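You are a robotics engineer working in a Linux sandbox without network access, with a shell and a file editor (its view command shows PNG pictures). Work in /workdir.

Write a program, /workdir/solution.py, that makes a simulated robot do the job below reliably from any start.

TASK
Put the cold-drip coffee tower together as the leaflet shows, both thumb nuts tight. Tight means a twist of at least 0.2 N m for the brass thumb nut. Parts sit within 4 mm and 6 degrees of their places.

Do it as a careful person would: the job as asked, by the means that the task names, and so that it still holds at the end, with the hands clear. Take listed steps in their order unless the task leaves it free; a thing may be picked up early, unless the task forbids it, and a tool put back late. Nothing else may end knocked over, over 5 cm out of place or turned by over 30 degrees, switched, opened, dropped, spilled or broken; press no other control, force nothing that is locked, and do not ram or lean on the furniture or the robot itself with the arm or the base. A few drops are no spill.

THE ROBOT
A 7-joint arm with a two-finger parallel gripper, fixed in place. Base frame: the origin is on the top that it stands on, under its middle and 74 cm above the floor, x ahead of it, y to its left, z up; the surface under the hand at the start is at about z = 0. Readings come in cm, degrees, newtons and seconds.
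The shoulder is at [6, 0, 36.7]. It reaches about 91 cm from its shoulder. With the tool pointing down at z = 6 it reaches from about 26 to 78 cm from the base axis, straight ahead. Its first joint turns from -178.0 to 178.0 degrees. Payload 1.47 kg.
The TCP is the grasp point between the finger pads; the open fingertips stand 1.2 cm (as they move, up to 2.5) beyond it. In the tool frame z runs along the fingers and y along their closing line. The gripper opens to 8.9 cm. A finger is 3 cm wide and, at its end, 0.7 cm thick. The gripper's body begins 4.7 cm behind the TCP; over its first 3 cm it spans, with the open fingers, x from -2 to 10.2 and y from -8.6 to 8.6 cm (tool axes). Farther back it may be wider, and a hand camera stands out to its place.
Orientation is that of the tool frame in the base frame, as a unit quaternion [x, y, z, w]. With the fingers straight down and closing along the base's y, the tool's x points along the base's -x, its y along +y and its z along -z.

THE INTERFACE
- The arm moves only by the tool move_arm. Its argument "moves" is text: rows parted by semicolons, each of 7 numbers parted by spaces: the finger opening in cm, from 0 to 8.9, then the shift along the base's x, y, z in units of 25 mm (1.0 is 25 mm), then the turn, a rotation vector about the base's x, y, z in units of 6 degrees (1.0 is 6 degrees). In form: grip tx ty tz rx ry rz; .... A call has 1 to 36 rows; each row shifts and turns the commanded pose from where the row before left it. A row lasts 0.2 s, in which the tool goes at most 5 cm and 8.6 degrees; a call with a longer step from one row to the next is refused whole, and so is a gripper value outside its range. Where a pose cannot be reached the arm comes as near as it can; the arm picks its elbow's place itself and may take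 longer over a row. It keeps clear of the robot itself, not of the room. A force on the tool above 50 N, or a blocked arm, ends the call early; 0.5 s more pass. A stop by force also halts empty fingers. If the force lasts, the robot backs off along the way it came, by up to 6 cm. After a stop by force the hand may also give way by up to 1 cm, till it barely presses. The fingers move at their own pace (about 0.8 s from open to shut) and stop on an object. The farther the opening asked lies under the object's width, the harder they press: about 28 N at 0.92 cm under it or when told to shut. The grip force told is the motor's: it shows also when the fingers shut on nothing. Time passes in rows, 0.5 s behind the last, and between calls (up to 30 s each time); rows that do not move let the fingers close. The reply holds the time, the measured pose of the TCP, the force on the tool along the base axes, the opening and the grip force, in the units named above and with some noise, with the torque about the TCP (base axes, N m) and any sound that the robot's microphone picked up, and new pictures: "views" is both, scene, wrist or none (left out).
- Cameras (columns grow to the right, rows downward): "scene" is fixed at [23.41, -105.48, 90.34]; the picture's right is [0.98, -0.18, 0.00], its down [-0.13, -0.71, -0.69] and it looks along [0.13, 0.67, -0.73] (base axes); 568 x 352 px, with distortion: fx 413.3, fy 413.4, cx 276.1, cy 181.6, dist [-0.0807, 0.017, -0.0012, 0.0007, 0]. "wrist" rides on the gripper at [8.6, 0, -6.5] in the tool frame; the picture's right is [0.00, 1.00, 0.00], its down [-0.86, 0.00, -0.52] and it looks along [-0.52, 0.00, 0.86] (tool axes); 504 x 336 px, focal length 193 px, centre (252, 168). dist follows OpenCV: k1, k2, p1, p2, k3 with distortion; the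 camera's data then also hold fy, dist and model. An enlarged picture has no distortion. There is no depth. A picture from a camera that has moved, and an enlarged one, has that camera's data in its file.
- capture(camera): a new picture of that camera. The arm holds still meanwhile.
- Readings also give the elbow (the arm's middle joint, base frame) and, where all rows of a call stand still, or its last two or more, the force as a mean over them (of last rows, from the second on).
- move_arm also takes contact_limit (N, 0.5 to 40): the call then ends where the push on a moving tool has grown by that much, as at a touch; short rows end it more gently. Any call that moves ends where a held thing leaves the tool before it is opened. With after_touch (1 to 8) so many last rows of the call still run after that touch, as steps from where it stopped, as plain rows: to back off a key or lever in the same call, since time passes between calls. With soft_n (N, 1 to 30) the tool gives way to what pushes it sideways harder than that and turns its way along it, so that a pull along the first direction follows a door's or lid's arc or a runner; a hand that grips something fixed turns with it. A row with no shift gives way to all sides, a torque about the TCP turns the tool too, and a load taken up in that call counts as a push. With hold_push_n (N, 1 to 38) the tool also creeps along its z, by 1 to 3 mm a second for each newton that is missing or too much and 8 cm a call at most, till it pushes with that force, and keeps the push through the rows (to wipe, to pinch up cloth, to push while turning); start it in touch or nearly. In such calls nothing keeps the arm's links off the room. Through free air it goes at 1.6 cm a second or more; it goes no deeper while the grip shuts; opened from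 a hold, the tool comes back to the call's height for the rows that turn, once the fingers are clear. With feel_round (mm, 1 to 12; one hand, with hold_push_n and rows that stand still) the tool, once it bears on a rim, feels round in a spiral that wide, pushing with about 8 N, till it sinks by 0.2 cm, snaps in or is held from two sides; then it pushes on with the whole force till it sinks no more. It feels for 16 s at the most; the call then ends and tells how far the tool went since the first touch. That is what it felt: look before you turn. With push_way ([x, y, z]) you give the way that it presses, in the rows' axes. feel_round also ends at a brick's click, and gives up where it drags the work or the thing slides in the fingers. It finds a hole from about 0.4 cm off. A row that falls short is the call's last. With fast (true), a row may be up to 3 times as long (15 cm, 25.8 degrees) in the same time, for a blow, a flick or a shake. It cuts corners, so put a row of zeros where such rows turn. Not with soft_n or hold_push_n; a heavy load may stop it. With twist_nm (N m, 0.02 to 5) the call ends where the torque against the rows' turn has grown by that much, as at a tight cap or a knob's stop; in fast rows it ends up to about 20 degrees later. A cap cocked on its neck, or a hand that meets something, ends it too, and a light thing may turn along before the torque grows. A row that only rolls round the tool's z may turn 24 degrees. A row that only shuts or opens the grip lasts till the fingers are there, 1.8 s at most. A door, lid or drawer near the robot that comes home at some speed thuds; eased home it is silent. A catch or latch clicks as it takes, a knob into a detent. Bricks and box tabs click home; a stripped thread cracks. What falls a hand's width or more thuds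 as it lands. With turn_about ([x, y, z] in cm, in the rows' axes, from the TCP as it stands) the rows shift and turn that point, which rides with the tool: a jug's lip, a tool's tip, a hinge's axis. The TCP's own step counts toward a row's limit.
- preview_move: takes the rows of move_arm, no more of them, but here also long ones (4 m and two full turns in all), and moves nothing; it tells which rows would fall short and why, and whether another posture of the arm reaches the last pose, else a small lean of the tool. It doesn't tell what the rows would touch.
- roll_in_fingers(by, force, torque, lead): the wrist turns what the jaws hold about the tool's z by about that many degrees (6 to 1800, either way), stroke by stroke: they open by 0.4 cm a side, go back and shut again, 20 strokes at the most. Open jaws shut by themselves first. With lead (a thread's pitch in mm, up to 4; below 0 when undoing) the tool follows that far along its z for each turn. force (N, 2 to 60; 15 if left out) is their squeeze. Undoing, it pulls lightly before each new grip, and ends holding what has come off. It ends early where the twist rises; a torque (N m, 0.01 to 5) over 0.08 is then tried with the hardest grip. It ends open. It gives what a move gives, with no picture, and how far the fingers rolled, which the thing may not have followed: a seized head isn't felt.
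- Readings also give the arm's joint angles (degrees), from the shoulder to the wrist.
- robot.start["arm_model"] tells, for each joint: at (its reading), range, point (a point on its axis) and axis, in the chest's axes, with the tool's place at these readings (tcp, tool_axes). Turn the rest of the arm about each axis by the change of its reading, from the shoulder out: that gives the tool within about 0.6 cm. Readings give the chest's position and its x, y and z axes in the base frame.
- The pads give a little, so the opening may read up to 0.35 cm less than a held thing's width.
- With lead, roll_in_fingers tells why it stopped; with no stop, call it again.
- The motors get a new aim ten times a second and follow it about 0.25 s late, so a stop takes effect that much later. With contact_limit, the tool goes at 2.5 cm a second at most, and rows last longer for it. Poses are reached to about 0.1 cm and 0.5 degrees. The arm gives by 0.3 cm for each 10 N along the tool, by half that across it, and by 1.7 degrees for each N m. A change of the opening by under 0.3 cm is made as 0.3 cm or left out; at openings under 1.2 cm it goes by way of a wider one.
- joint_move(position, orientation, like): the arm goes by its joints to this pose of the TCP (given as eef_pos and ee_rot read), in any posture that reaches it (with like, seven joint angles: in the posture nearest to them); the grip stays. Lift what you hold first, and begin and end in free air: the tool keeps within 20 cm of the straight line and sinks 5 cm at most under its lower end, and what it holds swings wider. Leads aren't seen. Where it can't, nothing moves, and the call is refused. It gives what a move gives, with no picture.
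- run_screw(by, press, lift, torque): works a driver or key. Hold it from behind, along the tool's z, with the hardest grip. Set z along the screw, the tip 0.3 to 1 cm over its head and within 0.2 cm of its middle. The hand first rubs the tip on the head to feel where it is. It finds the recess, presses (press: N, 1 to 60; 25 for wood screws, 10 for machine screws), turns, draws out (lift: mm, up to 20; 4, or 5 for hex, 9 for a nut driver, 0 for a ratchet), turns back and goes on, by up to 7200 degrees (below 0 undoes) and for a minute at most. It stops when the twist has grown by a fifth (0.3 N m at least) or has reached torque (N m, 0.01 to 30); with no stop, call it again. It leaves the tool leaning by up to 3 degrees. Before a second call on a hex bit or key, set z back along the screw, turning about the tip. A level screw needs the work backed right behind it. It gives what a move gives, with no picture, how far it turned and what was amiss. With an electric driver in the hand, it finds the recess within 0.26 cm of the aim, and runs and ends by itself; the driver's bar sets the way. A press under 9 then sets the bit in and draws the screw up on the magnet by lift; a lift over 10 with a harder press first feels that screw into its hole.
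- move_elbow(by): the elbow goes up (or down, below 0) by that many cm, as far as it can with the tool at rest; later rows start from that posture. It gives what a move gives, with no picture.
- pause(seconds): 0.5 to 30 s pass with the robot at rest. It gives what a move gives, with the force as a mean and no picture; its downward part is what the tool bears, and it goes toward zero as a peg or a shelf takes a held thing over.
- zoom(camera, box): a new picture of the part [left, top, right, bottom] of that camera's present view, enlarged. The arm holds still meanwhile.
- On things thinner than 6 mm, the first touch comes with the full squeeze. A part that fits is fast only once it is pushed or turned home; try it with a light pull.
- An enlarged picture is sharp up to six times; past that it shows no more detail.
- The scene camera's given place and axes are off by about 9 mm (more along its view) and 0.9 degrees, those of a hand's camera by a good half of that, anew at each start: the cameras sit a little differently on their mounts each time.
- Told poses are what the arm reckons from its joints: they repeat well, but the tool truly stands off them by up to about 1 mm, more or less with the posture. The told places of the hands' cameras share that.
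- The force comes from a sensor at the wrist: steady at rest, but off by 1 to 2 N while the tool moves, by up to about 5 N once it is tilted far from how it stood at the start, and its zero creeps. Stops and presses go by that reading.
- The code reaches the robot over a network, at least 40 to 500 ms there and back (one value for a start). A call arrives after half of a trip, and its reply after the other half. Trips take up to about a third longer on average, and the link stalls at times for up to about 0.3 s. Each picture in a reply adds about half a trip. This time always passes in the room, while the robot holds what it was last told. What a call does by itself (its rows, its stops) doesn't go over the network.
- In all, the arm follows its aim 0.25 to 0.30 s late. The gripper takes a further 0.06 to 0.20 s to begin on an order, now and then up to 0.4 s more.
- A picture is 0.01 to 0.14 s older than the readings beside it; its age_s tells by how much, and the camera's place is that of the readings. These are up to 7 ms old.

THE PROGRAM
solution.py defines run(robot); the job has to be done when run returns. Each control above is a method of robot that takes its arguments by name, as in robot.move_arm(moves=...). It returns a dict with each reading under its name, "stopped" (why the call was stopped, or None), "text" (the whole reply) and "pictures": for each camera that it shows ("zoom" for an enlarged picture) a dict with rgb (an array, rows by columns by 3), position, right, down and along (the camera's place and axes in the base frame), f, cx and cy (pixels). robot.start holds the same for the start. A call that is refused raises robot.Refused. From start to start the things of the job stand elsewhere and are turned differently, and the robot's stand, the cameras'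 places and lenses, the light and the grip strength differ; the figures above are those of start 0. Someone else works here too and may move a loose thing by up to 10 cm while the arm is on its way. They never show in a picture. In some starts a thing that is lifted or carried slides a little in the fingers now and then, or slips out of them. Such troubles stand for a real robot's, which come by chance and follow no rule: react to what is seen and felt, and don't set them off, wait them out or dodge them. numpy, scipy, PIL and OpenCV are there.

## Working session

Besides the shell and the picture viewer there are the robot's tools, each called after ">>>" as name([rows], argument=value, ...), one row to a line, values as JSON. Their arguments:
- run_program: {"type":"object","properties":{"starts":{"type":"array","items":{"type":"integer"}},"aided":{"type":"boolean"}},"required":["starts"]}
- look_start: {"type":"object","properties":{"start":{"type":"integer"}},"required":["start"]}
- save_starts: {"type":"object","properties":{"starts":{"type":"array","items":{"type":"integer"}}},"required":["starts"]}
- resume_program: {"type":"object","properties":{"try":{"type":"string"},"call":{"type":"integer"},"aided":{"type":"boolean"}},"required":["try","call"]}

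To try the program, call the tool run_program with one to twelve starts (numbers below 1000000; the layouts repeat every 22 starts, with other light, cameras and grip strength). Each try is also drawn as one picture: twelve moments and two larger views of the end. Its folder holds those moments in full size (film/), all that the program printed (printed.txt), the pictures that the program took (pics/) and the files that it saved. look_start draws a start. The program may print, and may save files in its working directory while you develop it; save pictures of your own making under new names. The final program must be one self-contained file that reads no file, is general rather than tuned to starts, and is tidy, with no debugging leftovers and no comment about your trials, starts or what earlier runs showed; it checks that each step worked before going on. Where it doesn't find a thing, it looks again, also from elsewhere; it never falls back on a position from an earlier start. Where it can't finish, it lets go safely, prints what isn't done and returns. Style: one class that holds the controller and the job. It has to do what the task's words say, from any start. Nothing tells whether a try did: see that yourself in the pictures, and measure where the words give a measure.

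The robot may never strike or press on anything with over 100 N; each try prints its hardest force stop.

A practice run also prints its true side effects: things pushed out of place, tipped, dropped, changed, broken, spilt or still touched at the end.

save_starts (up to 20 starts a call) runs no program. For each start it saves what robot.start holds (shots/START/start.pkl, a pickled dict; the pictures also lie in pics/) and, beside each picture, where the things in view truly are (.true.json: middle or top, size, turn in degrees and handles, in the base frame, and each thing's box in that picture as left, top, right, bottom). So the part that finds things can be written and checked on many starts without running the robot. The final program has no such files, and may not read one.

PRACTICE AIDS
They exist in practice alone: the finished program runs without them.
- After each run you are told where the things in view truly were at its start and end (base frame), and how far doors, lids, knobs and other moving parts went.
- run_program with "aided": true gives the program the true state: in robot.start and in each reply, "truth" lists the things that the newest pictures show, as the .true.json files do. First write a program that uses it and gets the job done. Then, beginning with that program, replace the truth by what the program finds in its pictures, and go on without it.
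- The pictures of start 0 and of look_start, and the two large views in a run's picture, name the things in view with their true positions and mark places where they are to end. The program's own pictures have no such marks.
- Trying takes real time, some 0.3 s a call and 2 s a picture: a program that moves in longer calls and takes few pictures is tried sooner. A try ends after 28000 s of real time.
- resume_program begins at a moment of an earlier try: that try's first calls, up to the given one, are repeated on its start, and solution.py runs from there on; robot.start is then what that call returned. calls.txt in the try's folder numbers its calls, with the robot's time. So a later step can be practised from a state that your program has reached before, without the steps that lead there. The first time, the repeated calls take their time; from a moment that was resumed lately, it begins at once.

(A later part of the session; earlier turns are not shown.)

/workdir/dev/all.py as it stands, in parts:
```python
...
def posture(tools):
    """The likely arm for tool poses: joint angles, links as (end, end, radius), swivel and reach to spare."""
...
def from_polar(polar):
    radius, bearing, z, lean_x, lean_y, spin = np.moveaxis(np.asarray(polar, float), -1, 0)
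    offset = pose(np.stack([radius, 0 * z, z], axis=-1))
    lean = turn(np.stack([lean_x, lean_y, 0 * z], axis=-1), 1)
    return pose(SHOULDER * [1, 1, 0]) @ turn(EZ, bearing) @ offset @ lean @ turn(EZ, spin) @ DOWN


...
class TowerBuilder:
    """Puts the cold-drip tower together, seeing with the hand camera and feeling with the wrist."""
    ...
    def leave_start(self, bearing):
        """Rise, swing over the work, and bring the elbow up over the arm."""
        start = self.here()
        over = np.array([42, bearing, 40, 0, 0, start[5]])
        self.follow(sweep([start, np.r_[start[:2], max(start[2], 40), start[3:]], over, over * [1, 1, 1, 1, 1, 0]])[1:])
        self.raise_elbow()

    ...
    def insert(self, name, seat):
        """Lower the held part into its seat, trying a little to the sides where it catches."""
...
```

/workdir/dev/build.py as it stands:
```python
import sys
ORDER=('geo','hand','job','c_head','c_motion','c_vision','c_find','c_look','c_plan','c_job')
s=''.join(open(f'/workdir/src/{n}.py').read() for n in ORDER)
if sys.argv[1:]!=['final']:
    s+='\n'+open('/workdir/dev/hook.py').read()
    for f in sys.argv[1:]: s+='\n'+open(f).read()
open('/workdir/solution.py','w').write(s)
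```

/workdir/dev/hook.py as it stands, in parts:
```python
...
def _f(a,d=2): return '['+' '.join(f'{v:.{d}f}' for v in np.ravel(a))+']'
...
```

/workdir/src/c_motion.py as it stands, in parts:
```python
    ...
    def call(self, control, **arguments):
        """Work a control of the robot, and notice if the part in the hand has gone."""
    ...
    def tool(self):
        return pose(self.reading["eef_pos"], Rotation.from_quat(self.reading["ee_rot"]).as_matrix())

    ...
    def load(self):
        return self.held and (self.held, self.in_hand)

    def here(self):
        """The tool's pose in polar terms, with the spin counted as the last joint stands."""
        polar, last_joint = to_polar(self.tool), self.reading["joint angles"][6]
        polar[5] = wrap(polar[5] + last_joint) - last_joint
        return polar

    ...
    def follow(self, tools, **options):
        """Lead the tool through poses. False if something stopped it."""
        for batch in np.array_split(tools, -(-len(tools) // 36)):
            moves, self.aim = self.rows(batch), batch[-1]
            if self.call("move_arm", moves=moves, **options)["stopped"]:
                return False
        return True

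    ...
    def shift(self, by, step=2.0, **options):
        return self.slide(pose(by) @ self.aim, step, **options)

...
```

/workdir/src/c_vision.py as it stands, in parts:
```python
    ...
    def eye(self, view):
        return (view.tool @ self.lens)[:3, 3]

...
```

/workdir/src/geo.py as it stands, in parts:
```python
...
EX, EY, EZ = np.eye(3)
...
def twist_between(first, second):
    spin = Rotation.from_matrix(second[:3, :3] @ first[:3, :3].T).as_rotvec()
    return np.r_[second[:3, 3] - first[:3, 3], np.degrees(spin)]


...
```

```bash
cd /workdir && python3 - <<'E'
import re,ast
for run in ('020_start6',):
    last=None
    for l in open(f'runs/{run}/raw.txt'):
        m=re.match(r'(\d+) (\w+) (\{.*?\}) (\{.*\})',l)
        if not m: continue
        try: d=ast.literal_eval(m.group(4))
        except Exception as e: continue
        j=d.get('joint angles')
        if j and (last is None or abs(j[2]-last[2])>6 or m.group(2) in('move_elbow','joint_move')):
            print(m.group(1),m.group(2),m.group(3)[:24],d['eef_pos'],[round(v) for v in j]); last=j
E
grep "=====" runs/020_start6/log.txt
```

```text
1 move_arm {'moves': '35 rows  8.90 [45.99, -12.96, 39.99] [-1, -12, -15, 117, -3, 74, 3]
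2 joint_move {'position': [45.99, -12 [46.01, -13.01, 39.99] [-17, -11, -1, 117, 0, 74, 0]
4 move_arm {'moves': '14 rows  8.90 [12.61, -37.33, 38.0] [-49, -30, -26, 136, -16, 63, 13]
12 move_arm {'moves': '4 rows  8.900 [29.4, -29.89, 38.01] [-33, -28, -16, 137, -9, 61, 8]
20 move_arm {'moves': '4 rows  8.900 [40.7, -15.43, 38.01] [-18, -27, -5, 137, -3, 60, 3]
28 move_arm {'moves': '4 rows  8.900 [43.99, 1.9, 37.97] [-5, -27, 6, 137, 4, 60, -4]
44 move_arm {'moves': '4 rows  8.900 [72.7, -24.25, 37.91] [-18, 25, -2, 87, 2, 37, -1]
52 move_arm {'moves': '11 rows  8.90 [39.35, -5.96, 30.96] [-15, -25, 4, 144, 2, 61, -1]
57 move_arm {'moves': '16 rows  8.90 [39.46, -5.91, 30.93] [-35, -27, 23, 143, 11, 62, 110]
62 move_arm {'moves': '30 rows  8.90 [39.52, -5.94, 30.84] [7, -25, -15, 144, -7, 61, -114]
73 move_arm {'moves': '13 rows  7.80 [55.19, -13.37, 5.88] [-6, 35, -8, 118, 11, 27, -11]
112 move_arm {'moves': '11 rows  4.40 [35.3, -16.07, 29.81] [-3, -42, -22, 161, -33, 45, 44]
119 move_arm {'moves': '4 rows  4.400 [42.47, -9.21, 29.0] [4, -27, -14, 153, -28, 40, 56]
206 move_arm {'moves': '22 rows  7.60 [25.58, 13.99, 9.43] [41, -5, -6, 175, -4, 11, -66]
211 move_arm {'moves': '14 rows  7.60 [25.64, 13.96, 2.47] [35, 21, 1, 170, 3, -11, -72]
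217 move_arm {'moves': '8 rows  4.400 [25.53, 13.86, 9.44] [41, -6, -7, 175, -4, 11, -67]
240 move_arm {'moves': '15 rows  4.70 [37.0, 16.72, 9.81] [16, 9, 11, 153, -5, 18, 56]
245 move_arm {'moves': '13 rows  4.70 [37.06, 16.7, 2.85] [23, 25, 2, 150, -13, 5, 62]
251 move_arm {'moves': '8 rows  1.500 [37.0, 16.64, 9.87] [17, 9, 10, 153, -6, 18, 57]
253 move_arm {'moves': '16 rows  1.50 [44.14, -10.88, 30.03] [-2, -13, -14, 135, -4, 58, 8]
278 roll_in_fingers {'by': 1080, 'torque': 0 [44.15, -10.76, 26.02] [-20, -9, 4, 139, 0, 50, 156]
280 roll_in_fingers {'by': 1080, 'torque': 0 [44.13, -10.79, 25.67] [-7, -8, -8, 138, -2, 50, -13]
288 move_arm {'moves': '13 rows  4.70 [53.41, -0.06, 10.12] [-2, 24, 3, 129, -25, 27, 96]
319 move_arm {'moves': '5 rows  3.900 [34.57, -1.18, 30.43] [8, -37, -9, 153, -6, 64, 0]
323 roll_in_fingers {'by': 1080, 'torque': 0 [34.47, -1.2, 25.96] [-26, -35, 23, 158, 16, 57, 162]
325 roll_in_fingers {'by': 1080, 'torque': 0 [34.43, -1.13, 25.47] [8, -33, -10, 159, -7, 54, 33]
326 roll_in_fingers {'by': 45, 'force': 60,  [34.45, -1.23, 25.42] [-8, -33, 5, 159, 4, 53, 69]
333 move_arm {'moves': '13 rows  7.80 [27.62, 32.47, 15.15] [23, 5, 33, 145, -6, 31, 61]
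334 move_elbow {'by': 10} [27.66, 32.42, 15.18] [23, 5, 33, 145, -6, 31, 61]
339 move_arm {'moves': '14 rows  7.80 [27.69, 32.21, 8.07] [29, 19, 23, 145, -23, 19, 73]
345 move_arm {'moves': '8 rows  4.600 [27.67, 32.22, 15.08] [22, 5, 33, 146, -5, 30, 60]
347 move_arm {'moves': '22 rows  4.60 [39.49, -6.1, 33.95] [0, -26, -9, 140, -4, 66, 2]
365 move_arm {'moves': '23 rows  7.80 [16.1, 25.67, 10.15] [-25, -12, 101, 160, 17, 29, 144]
366 move_elbow {'by': 10} [16.09, 25.65, 10.15] [-36, -5, 109, 160, 1, 27, 155]
371 move_arm {'moves': '14 rows  7.80 [16.06, 25.7, 3.27] [-66, -25, 148, 156, 41, 17, 127]
377 move_arm {'moves': '8 rows  4.600 [16.01, 25.62, 10.17] [-33, -5, 106, 160, 3, 28, 154]
379 move_arm {'moves': '23 rows  4.60 [39.43, -6.0, 35.7] [-97, 89, 132, 139, -65, 109, 56]
387 move_elbow {'by': 10} [39.46, -5.94, 34.67] [-114, 71, 129, 143, -55, 88, 47]
[65 106s] ===== beaker t 84.8
[96 156s] ===== dark shelf t 157.4
[135 233s] ===== cup t 227.0
[169 285s] ===== filter t 277.4
[203 333s] ===== pale shelf t 331.7
[237 386s] ===== nut 1 t 385.2
[285 652s] ===== nut 2 t 618.0
[330 887s] ===== tank t 862.2
[362 928s] ===== lid t 910.0
[395 968s] ===== valve t 962.0
    _ck(s,name); s.robot.say('=====',name,'t',s.reading['time']); return _fit(s,name)
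```

View /workdir/runs/020_start12/film.png

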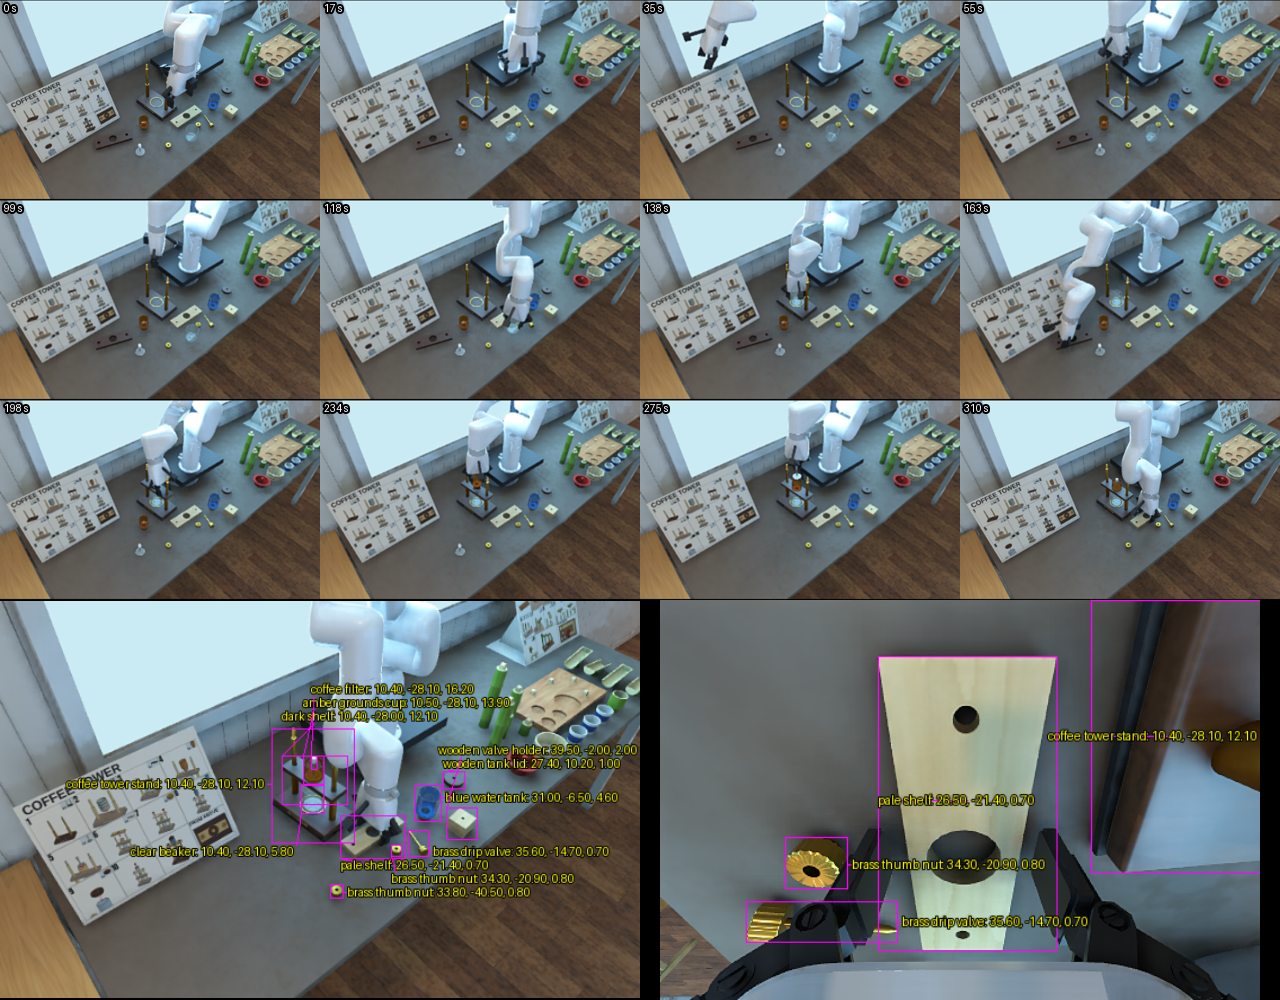

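```bash
cd /workdir && cat dev/t_ik.py dev/x_arm.py; grep -n "^21[0-7] " runs/020_start12/raw.txt | cut -c1-420; python3 - <<'E'
import pickle
s=pickle.load(open('shots/0/start.pkl','rb'))
import pprint; pprint.pprint(s['arm_model']); print(s.keys()); print(s['joint angles'])
E
```

```text
import sys; sys.path.insert(0,'/workdir/dev')
from vt import *
for q in ([60,20,10,20,-25,50],[84,0,6,-21,-45,-25],[84,0,6,5,-50,5],[42,0,38,0,0,0],[30,0,32,-83,9,-96],[24,0,3,9,-18,26]):
    T=from_polar(q); a=posture(T); piv=unit(a.links[0][0]-a.wrist); print(a.joints.round(),a.swivel.round(),a.spare.round(1),dot(piv,a.forearm).round(3))
def _build(s):
    say=s.robot.say
    b=s.here()[1]; s.leave_start(b)
    p=s.robot.start['pictures']['wrist']; st=s.robot.start
    t0=pose(st['eef_pos'],Rotation.from_quat(st['ee_rot']).as_matrix()); say('start told',_f(twist_between(LENS,inverse(t0)@pose(p['position'],np.c_[p['right'],p['down'],p['along']]))))
    for r,lean in ((28,0),(42,0),(54,20)):
        goal=from_polar([r,b,31,lean,0,40]); s.follow(sweep([s.here(),to_polar(goal)]))
        s.call('pause',seconds=.5); p=s.robot.capture(camera='wrist')['pictures']['wrist']
        say('told',_f(twist_between(LENS,inverse(s.tool)@pose(p['position'],np.c_[p['right'],p['down'],p['along']]))))
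        tang=unit(np.cross(EZ,goal[:3,3]-SHOULDER))
        for side in (0,.7):
            corr=np.zeros(6)
            for k in range(5):
                g=nudge(goal,corr); away=pose(side*tang+2*EZ)@g
                s.follow([goal,pose(side*tang/2+EZ)@g,away,away,pose(side*tang/2+EZ)@g,raised(g,.4),g,g]); s.call('pause',seconds=.5)
                e=twist_between(goal,s.tool); say(r,side,_f(e),_f(s.reading['joint angles'],1)); corr=-e*(k in(1,3))
            s.follow(list(raised(goal,-np.arange(0,1.3,.3)))); s.call('pause',seconds=.5); say('  down',_f(twist_between(goal,s.tool)))
            s.follow([raised(goal,-1.2),goal])
TowerBuilder.build=_build
210:210 move_elbow {'by': 10} {'time': 302.2, 'eef_pos': [26.45, -21.41, 9.38], 'contact_force': [-0.1, -0.1, 0.0], 'moment': [0.01, -0.03, -0.01], 'gripper_width': 7.58, 'gripper_force': 0.1, 'joint angles': [-104.3, 5.5, 53.2, 163.5, -18.8, 13.9, 58.3]} 
211:211 pause {'seconds': 0.5} {'time': 303.3, 'eef_pos': [26.45, -21.41, 9.38], 'contact_force': [0.0, -0.1, -0.2], 'moment': [0.01, 0.0, -0.01], 'gripper_width': 7.58, 'gripper_force': 0.0, 'joint angles': [-104.3, 5.5, 53.2, 163.5, -18.8, 13.9, 58.3]} 
212:212 zoom {'camera': 'wrist', 'box': [87, 28, 417, 248]} {} 
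213:213 preview_move {'moves': '7 rows  7.6000 -0.0001 0.0002 -0.3995 -0.0006 -0.0006 -0.0010'} {} 
214:214 move_arm {'moves': '1 rows 7.6000 -0.0004 0.0015 -0.1962 -0.0041 -0.0040 -0.0073'} {'time': 304.7, 'eef_pos': [26.47, -21.39, 8.94], 'contact_force': [-0.1, -0.1, -0.1], 'moment': [0.01, -0.02, 0.01], 'gripper_width': 7.58, 'gripper_force': 0.0, 'joint angles': [-101.4, 7.3, 48.8, 163.0, -24.6, 13.4, 62.5]} 
215:215 move_arm {'moves': '14 rows  7.6000 0.0003 -0.0001 -0.1860 0.0000 0.0000 -0.0000', 'contact_limit': 5} {'time': 308.4, 'eef_pos': [26.56, -21.46, 2.45], 'contact_force': [0.0, 0.1, -0.1], 'moment': [-0.03, 0.0, 0.0], 'gripper_width': 7.58, 'gripper_force': 0.0, 'joint angles': [-68.5, 25.0, 8.2, 153.6, -67.9, 3.7, 97.9], 'stopped': 'stopped in row 14: the arm was blocked; the commanded pose is now the measure
216:216 pause {'seconds': 0.5} {'time': 309.5, 'eef_pos': [26.56, -21.47, 2.45], 'contact_force': [0.1, 0.2, -0.1], 'moment': [-0.04, 0.01, 0.0], 'gripper_width': 7.58, 'gripper_force': 0.1, 'joint angles': [-68.6, 25.0, 8.2, 153.6, -67.8, 3.7, 97.9]} 
217:217 zoom {'camera': 'wrist', 'box': [27, 16, 486, 322]} {} 
{'at': [-45.78, -0.66, 1.17, 121.33, 0.02, 59.31, 135.39],
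 'axis': [[0.0, 0.0, 1.0],
          [0.7167, 0.6974, 0.0],
          [-0.0081, 0.0083, 0.9999],
          [0.7023, 0.7119, -0.0002],
          [0.6123, -0.6041, -0.51],
          [0.7024, 0.7118, 0.0001],
          [0.0003, -0.0002, -1.0]],
 'point': [[6.0, 0.0, 0.0],
           [6.0, 0.0, 0.0],
           [5.76, 0.24, 29.3],
           [9.5, -3.44, 29.36],
           [33.29, -26.91, 18.56],
           [33.29, -26.91, 18.56],
           [38.7, -32.25, 8.86]],
 'range': [[-175.0, 175.0],
           [-116.0, 118.0],
           [-175.0, 175.0],
           [-3.0, 181.0],
           [-175.0, 175.0],
           [-95.0, 178.0],
           [-175.0, 175.0]],
 'slides': [False, False, False, False, False, False, False],
 'tcp': [38.7, -32.25, -6.12],
 'tool_axes': [[-1.0, 0.0001, -0.0003],
               [0.0001, 1.0, -0.0002],
               [0.0003, -0.0002, -1.0]]}
dict_keys(['stopped', 'text', 'time', 'eef_pos', 'ee_rot', 'contact_force', 'moment', 'gripper_width', 'gripper_force', 'joint angles', 'elbow', 'chest position', 'chest axes', 'pictures', 'arm_model'])
[-45.8, -0.7, 1.2, 121.3, 0.0, 59.3, 135.4]
```

```bash
cd /workdir && cat > dev/kin.py <<'E'
import sys; sys.path.insert(0,'/workdir/dev')
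import numpy as np, re, ast, glob
from scipy.spatial.transform import Rotation as Rot
def T(p=(0,0,0),ax=None,a=0):
    M=np.eye(4); M[:3,3]=p
    if ax is not None: M[:3,:3]=Rot.from_rotvec(np.radians(a)*np.array(ax,float)).as_matrix()
    return M
# at zero: axes and points
AX=np.array([(0,0,1),(0,1,0),(0,0,1),(0,-1,0),(0,0,-1),(0,1,0),(0,0,-1)],float)
PT=np.array([(6,0,36.7),(6,0,36.7),(6,0,66),(11.25,0,66),(19,0,31.75),(19,0,31.75),(26.6,0,22.05)],float)
def fk(q,AX=AX,PT=PT):
    M=np.eye(4); axes=[];pts=[]
    for a,p,v in zip(AX,PT,q):
        axes.append(M[:3,:3]@a); pts.append(M[:3,:3]@p+M[:3,3])
        M=M@T(p)@T(ax=a,a=v)@T(-p)
    return M,np.array(axes),np.array(pts)
def calls(run):
    out=[]
    for l in open(run+'/raw.txt'):
        m=re.match(r'(\d+) (\w+) (\{.*?\}) (\{.*?\}) ',l)
        if m:
            try: out.append((int(m.group(1)),m.group(2),ast.literal_eval(m.group(3)),ast.literal_eval(m.group(4))))
            except Exception: pass
    return out
if __name__=='__main__':
    import pickle
    s=pickle.load(open('/workdir/shots/0/start.pkl','rb')); am=s['arm_model']
    ax=np.array(am['axis']); pt=np.array(am['point'])+[0,0,36.7]
    M,a,p=fk(-np.array(am['at']),ax,pt)
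    print(a.round(3)); print(p.round(2)); tool=np.eye(4); tool[:3,3]=np.array(am['tcp'])+[0,0,36.7]; tool[:3,:3]=np.array(am['tool_axes']).T
    print((M@tool).round(3))
E
python3 dev/kin.py
```

```text
[[ 0.  0.  1.]
 [ 0.  1.  0.]
 [-0. -0.  1.]
 [ 0.  1.  0.]
 [-0.  0.  1.]
 [ 0.  1.  0.]
 [-0. -0.  1.]]
[[  6.     0.    36.7 ]
 [  6.     0.    36.7 ]
 [  6.    -0.    66.  ]
 [ 11.25   0.    66.  ]
 [  3.49   0.   100.25]
 [  3.49   0.   100.25]
 [ -4.11   0.   109.96]]
[[-1.00000e+00 -0.00000e+00 -0.00000e+00 -4.11700e+00]
 [ 0.00000e+00 -1.00000e+00 -0.00000e+00 -3.00000e-03]
 [-0.00000e+00 -0.00000e+00  1.00000e+00  1.24937e+02]
 [ 0.00000e+00  0.00000e+00  0.00000e+00  1.00000e+00]]
```

```bash
cd /workdir && cat > dev/kin.py <<'E'
import numpy as np, re, ast, glob
from scipy.spatial.transform import Rotation as Rot
AX=np.array([(0,0,1),(0,1,0)]*4,float)[:7]
PT=np.array([(6,0,36.7),(6,0,36.7),(6,0,66),(11.25,0,66),(3.49,0,100.25),(3.49,0,100.25),(-4.11,0,109.96)],float)
TOOL=np.diag([-1.,-1,1,1]); TOOL[:3,3]=(-4.115,0,124.937)
def fk(q):
    M=np.eye(4); axes=[];pts=[]
    for a,p,v in zip(AX,PT,np.radians(q)):
        axes.append(M[:3,:3]@a); pts.append(M[:3,:3]@p+M[:3,3])
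        c,s=np.cos(v),np.sin(v); S=np.eye(4)
        S[:3,:3]=[[c,-s,0],[s,c,0],[0,0,1]] if a[2] else [[c,0,s],[0,1,0],[-s,0,c]]
        S[:3,3]=p-S[:3,:3]@p; M=M@S
    return M@TOOL,np.array(axes),np.array(pts)
def jac(q):
    M,a,p=fk(q); return M,np.r_[np.cross(a,M[:3,3]-p).T/100,a.T]
def err(M,G): return np.r_[(G-M)[:3,3]/100,Rot.from_matrix(G[:3,:3]@M[:3,:3].T).as_rotvec()]
def track(q,G,n=20,W=np.ones(7)):
    q=np.array(q,float)
    for k in range(n+2):
        M,J=jac(q); e=err(M,G)/max(n-k,1)
        q+=np.degrees(W*(J.T@np.linalg.solve((J*W)@J.T+1e-8*np.eye(6),e)))
    return q
def null(q):
    n=np.linalg.svd(jac(q)[1])[2][-1]; return n*np.sign(n[2])
def calls(run):
    out=[]
    for l in open(run+'/raw.txt'):
        m=re.match(r'(\d+) (\w+) (\{.*?\}) (\{.*?\}) ',l)
        if m:
            try: out.append((int(m.group(1)),m.group(2),ast.literal_eval(m.group(3)),ast.literal_eval(m.group(4))))
            except Exception: pass
    return out
E
cat > dev/t_null.py <<'E'
import sys; sys.path.insert(0,'/workdir/dev')
from kin import *
np.set_printoptions(suppress=True,linewidth=200)
rows=[]
for run in sorted(glob.glob('/workdir/runs/020*')):
    prev=None
    for n,name,a,r in calls(run):
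        if 'joint angles' not in r: continue
        if prev and name=='move_arm':
            q0,q1=np.array(prev['joint angles']),np.array(r['joint angles'])
            M0,M1=fk(q0)[0],fk(q1)[0]; e=err(M0,M1)
            if np.linalg.norm(e[:2])<.01 and np.linalg.norm(e[3:])<.03:
                p=track(q0,M1,8); d=(q1-p)@null(q1)
                rows.append((abs(d),run[-7:],n,a['moves'].split()[0],round(e[2]*100,1),q0.round(),(q1-q0).round(),round(d,1),null(q1).round(2)))
        prev=r
print(len(rows),np.percentile([r[0] for r in rows],[50,75,90,95,99]))
for r in sorted(rows,key=lambda r:-r[0])[:40]: print(*r[1:])
E
python3 dev/t_null.py
```

```text
419 [0.05749883 0.18704323 0.960464   1.43653602 4.46893188]
start11 224 8 7.0 [ 54.  25. -26. 161. -70. -11. 100.] [-48. -30.  67.  12.  87.  22. -68.] -6.1 [-0.6  -0.03  0.7  -0.01  0.33  0.02 -0.22]
start11 88 2 -7.0 [ 31.   7. -13. 136.   3.  37. -25.] [  3.  11.  -2.   1.   7. -11.  -6.] -6.1 [-0.62 -0.05  0.58  0.01 -0.43 -0.03  0.31]
start11 407 14 -6.4 [ 37.   1.  44. 167.  -3.  12. -12.] [ 34.  21. -47.  -9. -56. -13.  44.] -5.2 [-0.39  0.03  0.28 -0.11 -0.67  0.13  0.54]
_start2 134 28 -4.2 [-45.   8. -21. 133.   5.  39.  24.] [-4.  6.  5.  1.  3. -7. -2.] 4.9 [-0.66 -0.05  0.65  0.01 -0.3  -0.02  0.22]
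_start2 454 13 -6.5 [-49.  -0. -23. 169.   3.  11.  71.] [-26.  22.  35.  -6.  36. -17. -27.] -4.5 [ 0.06  0.03  0.11 -0.09  0.77  0.02 -0.62]
start12 215 14 -6.5 [-101.    7.   49.  163.  -25.   13.   62.] [ 33.  18. -41.  -9. -43. -10.  35.] -4.2 [-0.56  0.06  0.49 -0.08 -0.5   0.22  0.37]
start11 218 13 -6.5 [  6.  -2.  40. 173.   9.   9.  36.] [ 48.  28. -66. -12. -80. -20.  64.] -3.5 [-0.13 -0.09  0.19  0.15  0.69  0.07 -0.66]
start11 413 8 6.9 [ 71.  22.  -3. 159. -59.  -1.  32.] [-38. -23.  52.   9.  64.  14. -49.] -3.3 [-0.68 -0.02  0.72 -0.    0.12  0.   -0.08]
start11 145 8 7.0 [   7.   76.   22.   55.   40.   42. -103.] [ -0. -10.  -2.   7.   2.   2.   3.] -3.2 [-0.32  0.09  0.6   0.06 -0.66 -0.21  0.23]
start12 176 1 -0.4 [-78.  33.  12. 105.  -9.  43.  35.] [-1.  1.  2. -0. -2. -0.  1.] 2.8 [-0.54  0.07  0.6  -0.02 -0.49  0.05  0.32]
start12 193 2 -1.4 [-89. -34.   8. 158.   6.  57. -32.] [-1.  2.  1.  1.  1. -3. -1.] 2.0 [-0.6  -0.05  0.6  -0.01  0.41  0.04 -0.33]
_start2 269 8 6.9 [-30.  35. -13. 130. -10.  15.  89.] [  0. -12.  -0.   2.  -2.  10.  -0.] 1.9 [-0.58 -0.05  0.53 -0.02 -0.5   0.04  0.36]
start11 73 13 -6.5 [ 41.  32.  -6. 109.   5.  39.  -4.] [ 0.  8.  0. -1.  2. -7. -2.] -1.8 [-0.48 -0.04  0.49  0.01 -0.6  -0.04  0.4 ]
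start12 114 8 7.0 [-80.  51.  -4. 102. -30.  11.  55.] [ -4. -10.   4.   4.   0.   7.  -3.] 1.8 [-0.41  0.01  0.43 -0.06 -0.65  0.13  0.45]
start12 132 4 6.9 [-107.  -12.   26.  163.   47.   37. -128.] [ -3. -15.  -2.  -3.  -6.  18.   7.] 1.8 [-0.63 -0.12  0.62 -0.04  0.31  0.2  -0.24]
start12 129 28 -4.2 [-110.  -30.   25.  159.   40.   58. -120.] [  2.   8.   1.   3.   3. -10.  -3.] -1.8 [-0.64 -0.11  0.65 -0.03  0.28  0.18 -0.21]
_start6 211 14 -6.5 [ 41.  -3.  -7. 174.  -4.   9. -67.] [ -6.  24.   8.  -5.   7. -20.  -5.] -1.7 [-0.18  0.    0.38 -0.01  0.73 -0.   -0.54]
start12 74 14 -6.6 [-68.  15.  24. 139. -13.  28.  39.] [  6.  11.  -8.  -2.  -9. -10.   7.] -1.6 [-0.52  0.07  0.44 -0.04 -0.58  0.09  0.43]
start12 130 28 -4.3 [-109.  -23.   26.  162.   43.   48. -123.] [  2.  10.   0.   1.   4. -11.  -5.] -1.6 [-0.67 -0.06  0.69 -0.02  0.19  0.11 -0.14]
start12 80 8 7.0 [-61.  26.  15. 137. -22.  19.  46.] [ -5. -12.   7.   2.  10.  10.  -8.] -1.5 [-0.66  0.07  0.63 -0.01 -0.34  0.03  0.24]
start12 204 4 7.0 [-89. -26.   9. 164.   6.  42. -32.] [  1. -10.  -2.  -6.  -1.  16.   0.] -1.5 [-0.61 -0.04  0.59 -0.01  0.4   0.03 -0.34]
start12 149 8 6.9 [-86.  27.  11. 133. -13.  21.   8.] [ -2. -11.   4.   1.   6.  10.  -5.] -1.4 [-0.65  0.05  0.63 -0.01 -0.33  0.02  0.24]
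start12 108 13 -6.4 [-83.  41.  -0. 105. -29.  17.  52.] [ 3.  9. -4. -3. -0. -7.  3.] -1.4 [-0.32 -0.    0.3  -0.07 -0.73  0.12  0.52]
_start6 371 14 -6.4 [-39.  -8. 113. 160.   7.  26. 151.] [-27. -18.  35.  -5.  34. -10. -24.] -1.4 [-0.5   0.16  0.37  0.07 -0.6  -0.17  0.43]
start12 167 4 7.0 [-86. -18.   5. 166.   4.  32. -54.] [  1. -13.  -1.  -5.  -1.  17.   0.] -1.4 [-0.59 -0.02  0.61 -0.    0.41  0.01 -0.33]
start12 183 8 6.8 [-78.  41.  11. 104. -12.  36.  37.] [-1. -8.  1.  1.  3.  8. -2.] -1.4 [-0.54  0.07  0.6  -0.01 -0.48  0.05  0.32]
start12 143 14 -6.6 [-90.  16.  16. 134.  -8.  31.   4.] [  4.  11.  -5.  -1.  -5. -10.   4.] -1.4 [-0.53  0.05  0.46 -0.02 -0.57  0.05  0.42]
start12 89 2 -7.0 [-82. -20.   1. 165.   1.  35. -52.] [  1.  18.  -1.   2.  -1. -19.   0.] -1.4 [-0.69 -0.    0.72  0.    0.11 -0.   -0.07]
_start2 213 35 -5.0 [-50. -18. -19. 159. -36.  10.  34.] [-19.  12.  13.  -2. -26. -12.  23.] -1.3 [-0.64 -0.01  0.67  0.05  0.29 -0.06 -0.23]
start12 177 14 -6.6 [-80.  34.  14. 105. -11.  43.  36.] [ 2.  8. -3. -1. -1. -7.  1.] -1.3 [-0.48  0.07  0.52 -0.02 -0.59  0.07  0.38]
start11 460 8 7.0 [  35.   43.   14.  111.   18.   35. -125.] [  0. -10.  -0.   2.   1.   8.   2.] -1.2 [-0.56  0.07  0.59  0.03 -0.48 -0.09  0.32]
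start12 202 36 -5.1 [-90. -33.   9. 159.   6.  54. -32.] [  1.   8.   0.   4.   0. -12.   0.] -1.2 [-0.57 -0.04  0.64 -0.01  0.41  0.03 -0.31]
start12 98 4 7.0 [-81.   4.  -0. 166.  -0.  10. -51.] [  1. -19.  -1.   0.  -0.  19.   0.] -1.2 [-0.59  0.    0.68  0.    0.36 -0.   -0.25]
start11 454 14 -6.5 [  35.   34.   14.  113.   18.   42. -123.] [ 0. 10.  0. -2. -1. -7. -2.] 1.2 [-0.48  0.08  0.48  0.03 -0.6  -0.1   0.4 ]
_start2 421 13 -6.5 [-14.  10.   6. 153.  -4.  17.  68.] [  4.  15.  -5.  -3.  -3. -12.   2.] -1.1 [-0.31  0.01  0.15 -0.02 -0.75  0.02  0.57]
_start6 299 8 6.9 [  2.  35.  -1. 126. -29.  18. 100.] [ -3. -11.   4.   3.   5.   8.  -6.] -1.1 [-0.59  0.02  0.57 -0.03 -0.46  0.09  0.33]
_start6 377 8 6.9 [-66. -25. 148. 156.  41.  17. 127.] [ 33.  20. -42.   5. -38.  11.  27.] 1.0 [-0.6   0.2   0.49  0.   -0.49 -0.01  0.35]
_start2 317 14 -6.7 [ 18.   4.  -8. 162.   3.  14.  19.] [ -7.  18.   9.  -3.   8. -15.  -6.] -1.0 [ 0.16  0.01  0.03 -0.03  0.79  0.02 -0.6 ]
_start6 293 14 -6.4 [ -1.  24.   3. 129. -26.  26.  96.] [ 3. 10. -4. -3. -3. -8.  4.] -1.0 [-0.47  0.01  0.41 -0.06 -0.62  0.13  0.45]
_start2 427 8 7.0 [-10.  25.   2. 151.  -7.   5.  70.] [ -3. -16.   4.   3.   4.  13.  -3.] -1.0 [-0.68  0.01  0.62 -0.   -0.32  0.    0.23]
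```

```bash
cd /workdir && cat > dev/x_jm.py <<'E'
def _build(s):
    say=s.robot.say
    b=s.here()[1]; s.leave_start(b)
    print(s.robot.preview_move(moves='8.9 1 0 0 0 0 0'))
    import sys; sys.path.insert(0,'/workdir/dev'); import kin
    def jm(q):
        M=kin.fk(q)[0]; t=s.reading['time']; q0=np.array(s.reading['joint angles'])
        try: r=s.call('joint_move',position=M[:3,3].tolist(),orientation=Rotation.from_matrix(M[:3,:3]).as_quat().tolist(),like=list(map(float,q)))
        except s.robot.Refused as e: return
        say('dq',_f(q-q0,0),'err',_f(np.array(r['joint angles'])-q,1),'t %.1f'%(r['time']-t),_f(twist_between(M,s.tool)))
        return r
    for pol in ([42,b,38,0,0,0],[42,b,36,0,0,0],[42,b,36,0,0,150],[42,b,36,0,0,-150],[65,b,36,0,-20,0],[65,b+40,36,0,-20,0],[30,b,33,0,0,0],[30,b+60,33,0,0,100],[40,b,36,-55,63,41],[40,b,36,55,-20,41],[42,b,36,0,0,0]):
        r=jm(posture(from_polar(pol)).joints)
    print(r['text'])
    q=np.array(s.reading['joint angles'])
    for d in (20,-40,20):
        for k in range(10): q=q+kin.null(q)*d/10*1.5
        q=kin.track(q,s.tool,1); jm(q)
        s.follow([s.aim]*5); say('  still',_f(np.array(s.reading['joint angles'])-q,1))
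        s.shift(-3*EZ,.2); s.shift(3*EZ,.2); say('  down-up',_f(np.array(s.reading['joint angles'])-q,1))
TowerBuilder.build=_build
E
python3 dev/build.py dev/x_jm.py
```

```text
(no output)
```

>>> run_program(starts=[11], aided=true)

```text
start 11: the program ran to its end; ended at 66 s after 26 calls; force stops 0; side effects: none; picture: runs/021_start11/film.png
truly, at the start (base frame, cm): coffee tower stand middle [46.9, 13.2, 12.1], turned -103.0 degrees; clear beaker middle [51.1, 32.0, 3.4], turned 126.0 degrees; dark shelf middle [76.1, 22.4, 0.7], turned 169.0 degrees; amber grounds cup middle [73.8, 35.2, 3.7], turned -39.0 degrees; coffee filter middle [54.3, 42.8, 3.0], turned -157.0 degrees; pale shelf middle [24.3, 17.0, 0.7], turned -179.0 degrees; blue water tank middle [34.1, 33.7, 4.6], turned -169.0 degrees; wooden tank lid middle [10.0, 27.7, 1.0], turned 86.0 degrees; brass drip valve middle [31.6, 43.0, 0.7], turned 65.0 degrees; brass thumb nut middle [47.7, 41.0, 0.8], turned 92.0 degrees; brass thumb nut middle [41.6, 31.0, 0.8], turned 23.0 degrees; wooden valve holder middle [22.0, 39.5, 2.0], turned -175.0 degrees
truly, at the end (base frame, cm): coffee tower stand middle [46.9, 13.2, 12.1], turned -103.0 degrees; clear beaker middle [51.1, 32.0, 3.4], turned 126.0 degrees; dark shelf middle [76.1, 22.4, 0.7], turned 169.0 degrees; amber grounds cup middle [73.8, 35.2, 3.7], turned -39.0 degrees; coffee filter middle [54.3, 42.8, 3.0], turned -157.0 degrees; pale shelf middle [24.3, 17.0, 0.7], turned -179.0 degrees; blue water tank middle [34.1, 33.7, 4.6], turned -169.0 degrees; wooden tank lid middle [10.0, 27.7, 1.0], turned 86.0 degrees; brass drip valve middle [31.6, 43.0, 0.7], turned 65.0 degrees; brass thumb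 nut middle [47.7, 41.0, 0.8], turned 92.0 degrees; brass thumb nut middle [41.6, 31.0, 0.8], turned 23.0 degrees; wooden valve holder middle [22.0, 39.5, 2.0], turned -175.0 degrees
{'stopped': None, 'text': 'every row is in reach', 'every row is in reach': '', 'truth': [{'name': 'coffee tower stand', 'centre': [46.9, 13.2, 12.1], 'size': [19.6, 12.2, 24.2], 'yaw': -103.0, 'tilt': 0, 'foot_top_z': [0.0, 24.2]}, {'name': 'clear beaker', 'centre': [51.1, 32.0, 3.4], 'size': [5.8, 5.8, 6.8], 'yaw': 126.0, 'tilt': 0, 'foot_top_z': [0.0, 6.8]}, {'name': 'dark shelf', 'centre': [76.1, 22.4, 0.7], 'size': [17.4, 5.6, 1.4], 'yaw': 169.0, 'tilt': 0, 'foot_top_z': [0.0, 1.4]}, {'name': 'amber grounds cup', 'centre': [73.8, 35.2, 3.7], 'size': [5.0, 5.0, 7.4], 'yaw': -39.0, 'tilt': 0, 'foot_top_z': [0.0, 7.4]}, {'name': 'coffee filter', 'centre': [54.3, 42.8, 3.0], 'size': [4.1, 4.1, 6.0], 'yaw': -157.0, 'tilt': 0, 'foot_top_z': [0.0, 6.0]}, {'name': 'pale shelf', 'centre': [24.3, 17.0, 0.7], 'size': [17.4, 5.6, 1.4], 'yaw': -179.0, 'tilt': 0, 'foot_top_z': [0.0, 1.4]}, {'name': 'blue water tank', 'centre': [34.1, 33.7, 4.6], 'size': [5.8, 5.8, 9.2], 'yaw': -169.0, 'tilt': 0, 'foot_top_z': [0.0, 9.2]}, {'name': 'wooden tank lid', 'centre': [10.0, 27.7, 1.0], 'size': [5.8, 5.8, 1.9], 'yaw': 86.0, 'tilt': 0, 'foot_top_z': [0.0, 1.9]}, {'name': 'brass drip valve', 'centre': [31.6, 43.0, 0.7], 'size': [2.2, 2.2, 8.7], 'yaw': 65.0, 'tilt': 83, 'foot_top_z': [-1.0, 2.5]}, {'name': 'brass thumb nut', 'centre': [47.7, 41.0, 0.8], 'size': [2.7, 2.7, 1.6], 'yaw': 92.0, 'tilt': 0, 'foot_top_z': [0.0, 1.6]}, {'name': 'brass thumb nut', 'centre': [41.6, 31.0, 0.8], 'size': [2.7, 2.7, 1.6], 'yaw': 23.0, 'tilt': 0, 'foot_top_z': [0.0, 1.6]}, {'name': 'wooden valve holder', 'centre': [22.0, 39.5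, 2.0], 'size': [5.2, 5.2, 4.0], 'yaw': -175.0, 'tilt': 0, 'foot_top_z': [0.0, 4.0]}], 'pictures': {}}
time: 33.7
eef_pos: [29.67, 34.76, 36.03]
ee_rot: [0.884, 0.468, -0.003, 0.0]
contact_force: [-0.7, -0.1, 0.0]
moment: [0.01, -0.09, 0.0]
gripper_width: 8.87
gripper_force: 0.0
joint angles: [50.9, -10.4, 4.4, 122.5, 1.1, 68.1, -1.0]
elbow: [5.6, 0.2, 66.51]
chest position: [0.0, 0.01, 36.72]
chest axes: [[1.0, 0.0, 0.0], [0.0, 1.0, 0.0], [0.0, 0.0, 1.0]]
```

```bash
cd /workdir && cat runs/021_start11/log.txt | cut -c1-300; cat runs/021_start11/printed.txt | cut -c1-1500
```

```text
[4 4s] dq [2 0 -2 3 -0 -3 1] err [-1.9 0.1 1.8 0.1 0.4 0.0 -0.5] t 1.1 [-0.03 -0.04 -0.11 -0.05 0.10 0.23]
[5 4s] dq [2 0 -2 3 -0 -3 1] err [-2.1 0.0 1.9 -0.1 0.4 0.0 -0.6] t 0.9 [0.02 0.00 -0.03 0.00 -0.00 0.23]
[6 6s] dq [2 -0 -2 0 -0 -0 -149] err [2.6 -0.1 -2.4 0.0 -0.5 -0.1 0.3] t 3.8 [0.02 -0.02 0.01 0.03 -0.11 0.16]
[7 9s] dq [-3 0 2 -0 1 0 300] err [-3.1 -0.2 3.0 0.1 0.6 -0.2 -0.7] t 6.7 [0.03 0.00 0.01 0.24 -0.09 0.14]
[8 11s] dq [3 30 -3 -30 -1 -20 -149] err [-1.1 0.1 1.3 -0.1 -0.9 0.1 0.7] t 3.8 [0.04 -0.00 -0.01 -0.02 -0.19 -0.17]
[9 12s] dq [41 -0 -1 0 1 -0 -1] err [-0.7 0.2 1.0 -0.4 -0.8 0.4 0.5] t 1.6 [-0.19 0.03 0.02 -0.09 -0.23 0.25]
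[10 14s] dq [-39 -54 -1 55 1 19 -0] err [0.5 -0.3 -0.7 0.2 -0.1 -0.1 -0.1] t 2.1 [-0.01 -0.08 0.03 0.30 0.16 0.07]
[11 14s] REFUSED joint_move it found no way there; nothing moved
[12 16s] dq [19 79 1 -76 -38 75 -29] err [-0.2 -0.2 0.2 0.1 0.1 -0.2 0.1] t 2.6 [0.04 -0.02 0.00 0.25 0.06 0.02]
[13 17s] dq [-47 -56 -0 65 96 -65 -67] err [0.4 0.0 -0.3 -0.2 -0.3 -0.0 0.2] t 2.7 [0.01 -0.00 0.03 -0.15 -0.08 0.26]
[14 19s] dq [28 0 0 -14 -58 -9 95] err [-4.8 0.2 4.4 -0.4 1.1 0.3 -1.0] t 2.7 [0.01 0.05 0.03 -0.16 0.30 0.07]
[15 20s] dq [-22 -1 20 -0 4 0 -3] err [0.1 -0.0 -0.2 -0.1 0.1 0.1 0.0] t 1.4 [-0.01 0.00 0.04 -0.00 -0.00 -0.10]
[16 20s]   still [0.2 -0.0 -0.3 -0.1 -0.0 0.1 0.0]
[18 24s]   down-up [0.2 -0.0 -0.3 0.0 -0.0 -0.1 0.0]
[19 25s] dq [43 1 -40 0 -8 -0 7] err [-2.7 0.2 2.5 -0.1 0.5 0.1 -0.3] t 1.7 [0.00 -0.01 -0.03 -0.15 0.05 -0.05]
[20 26s]   still [-2.8 0.2 2.6 -0.1 0.5 0.1 -0.3]
[22 30s]   down-up [-3.6 0.2 3.4 -0.2 0.7 0.2 -0.5]
[23 30s] dq [-18 0 17 0 3 -0 -3] err [-0.9 0.0 0.8 -0.1 0.1 0.1 -0.1] t 1.3 [-0.01 -0.02 -0.01 -0.15 0.05 0.00]
[24 31s]   still [-0.8 0.0 0.7 -0.1 0.1 0.1 0.0]
[26 35s]   down-up [-1.2 0.1 1.1 -0.1 0.2 0.0 -0.1]
[26 35s] END [] t 66.3
{'stopped': None, 'text': 'every row is in reach', 'every row is in reach': '', 'truth': [{'name': 'coffee tower stand', 'centre': [46.9, 13.2, 12.1], 'size': [19.6, 12.2, 24.2], 'yaw': -103.0, 'tilt': 0, 'foot_top_z': [0.0, 24.2]}, {'name': 'clear beaker', 'centre': [51.1, 32.0, 3.4], 'size': [5.8, 5.8, 6.8], 'yaw': 126.0, 'tilt': 0, 'foot_top_z': [0.0, 6.8]}, {'name': 'dark shelf', 'centre': [76.1, 22.4, 0.7], 'size': [17.4, 5.6, 1.4], 'yaw': 169.0, 'tilt': 0, 'foot_top_z': [0.0, 1.4]}, {'name': 'amber grounds cup', 'centre': [73.8, 35.2, 3.7], 'size': [5.0, 5.0, 7.4], 'yaw': -39.0, 'tilt': 0, 'foot_top_z':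 [0.0, 7.4]}, {'name': 'coffee filter', 'centre': [54.3, 42.8, 3.0], 'size': [4.1, 4.1, 6.0], 'yaw': -157.0, 'tilt': 0, 'foot_top_z': [0.0, 6.0]}, {'name': 'pale shelf', 'centre': [24.3, 17.0, 0.7], 'size': [17.4, 5.6, 1.4], 'yaw': -179.0, 'tilt': 0, 'foot_top_z': [0.0, 1.4]}, {'name': 'blue water tank', 'centre': [34.1, 33.7, 4.6], 'size': [5.8, 5.8, 9.2], 'yaw': -169.0, 'tilt': 0, 'foot_top_z': [0.0, 9.2]}, {'name': 'wooden tank lid', 'centre': [10.0, 27.7, 1.0], 'size': [5.8, 5.8, 1.9], 'yaw': 86.0, 'tilt': 0, 'foot_top_z': [0.0, 1.9]}, {'name': 'brass drip valve', 'centre': [31.6, 43.0, 0.7], 'size': [2.2, 2.2, 8.7], 'yaw': 65.0, 'tilt': 83, 'foot_top_z': [-1.0, 2.5]}, {'name': 'brass thumb nut', 'centre': [47.7, 41.0, 0.8], 'size': [2.7, 2.7, 1.6], 'yaw': 92.0, 'tilt': 0, 'foot_top_z': [0.0, 1.6]}, {'name': 'brass thumb nut', 'centre': [41.6, 31.0, 0.8], 'size': [2.7
time: 33.7
eef_pos: [29.67, 34.76, 36.03]
ee_rot: [0.884, 0.468, -0.003, 0.0]
contact_force: [-0.7, -0.1, 0.0]
moment: [0.01, -0.09, 0.0]
gripper_width: 8.87
gripper_force: 0.0
joint angles: [50.9, -10.4, 4.4, 122.5, 1.1, 68.1, -1.0]
elbow: [5.6, 0.2, 66.51]
chest position: [0.0, 0.01, 36.72]
chest axes: [[1.0, 0.0, 0.0], [0.0, 1.0, 0.0], [0.0, 0.0, 1.0]]
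```

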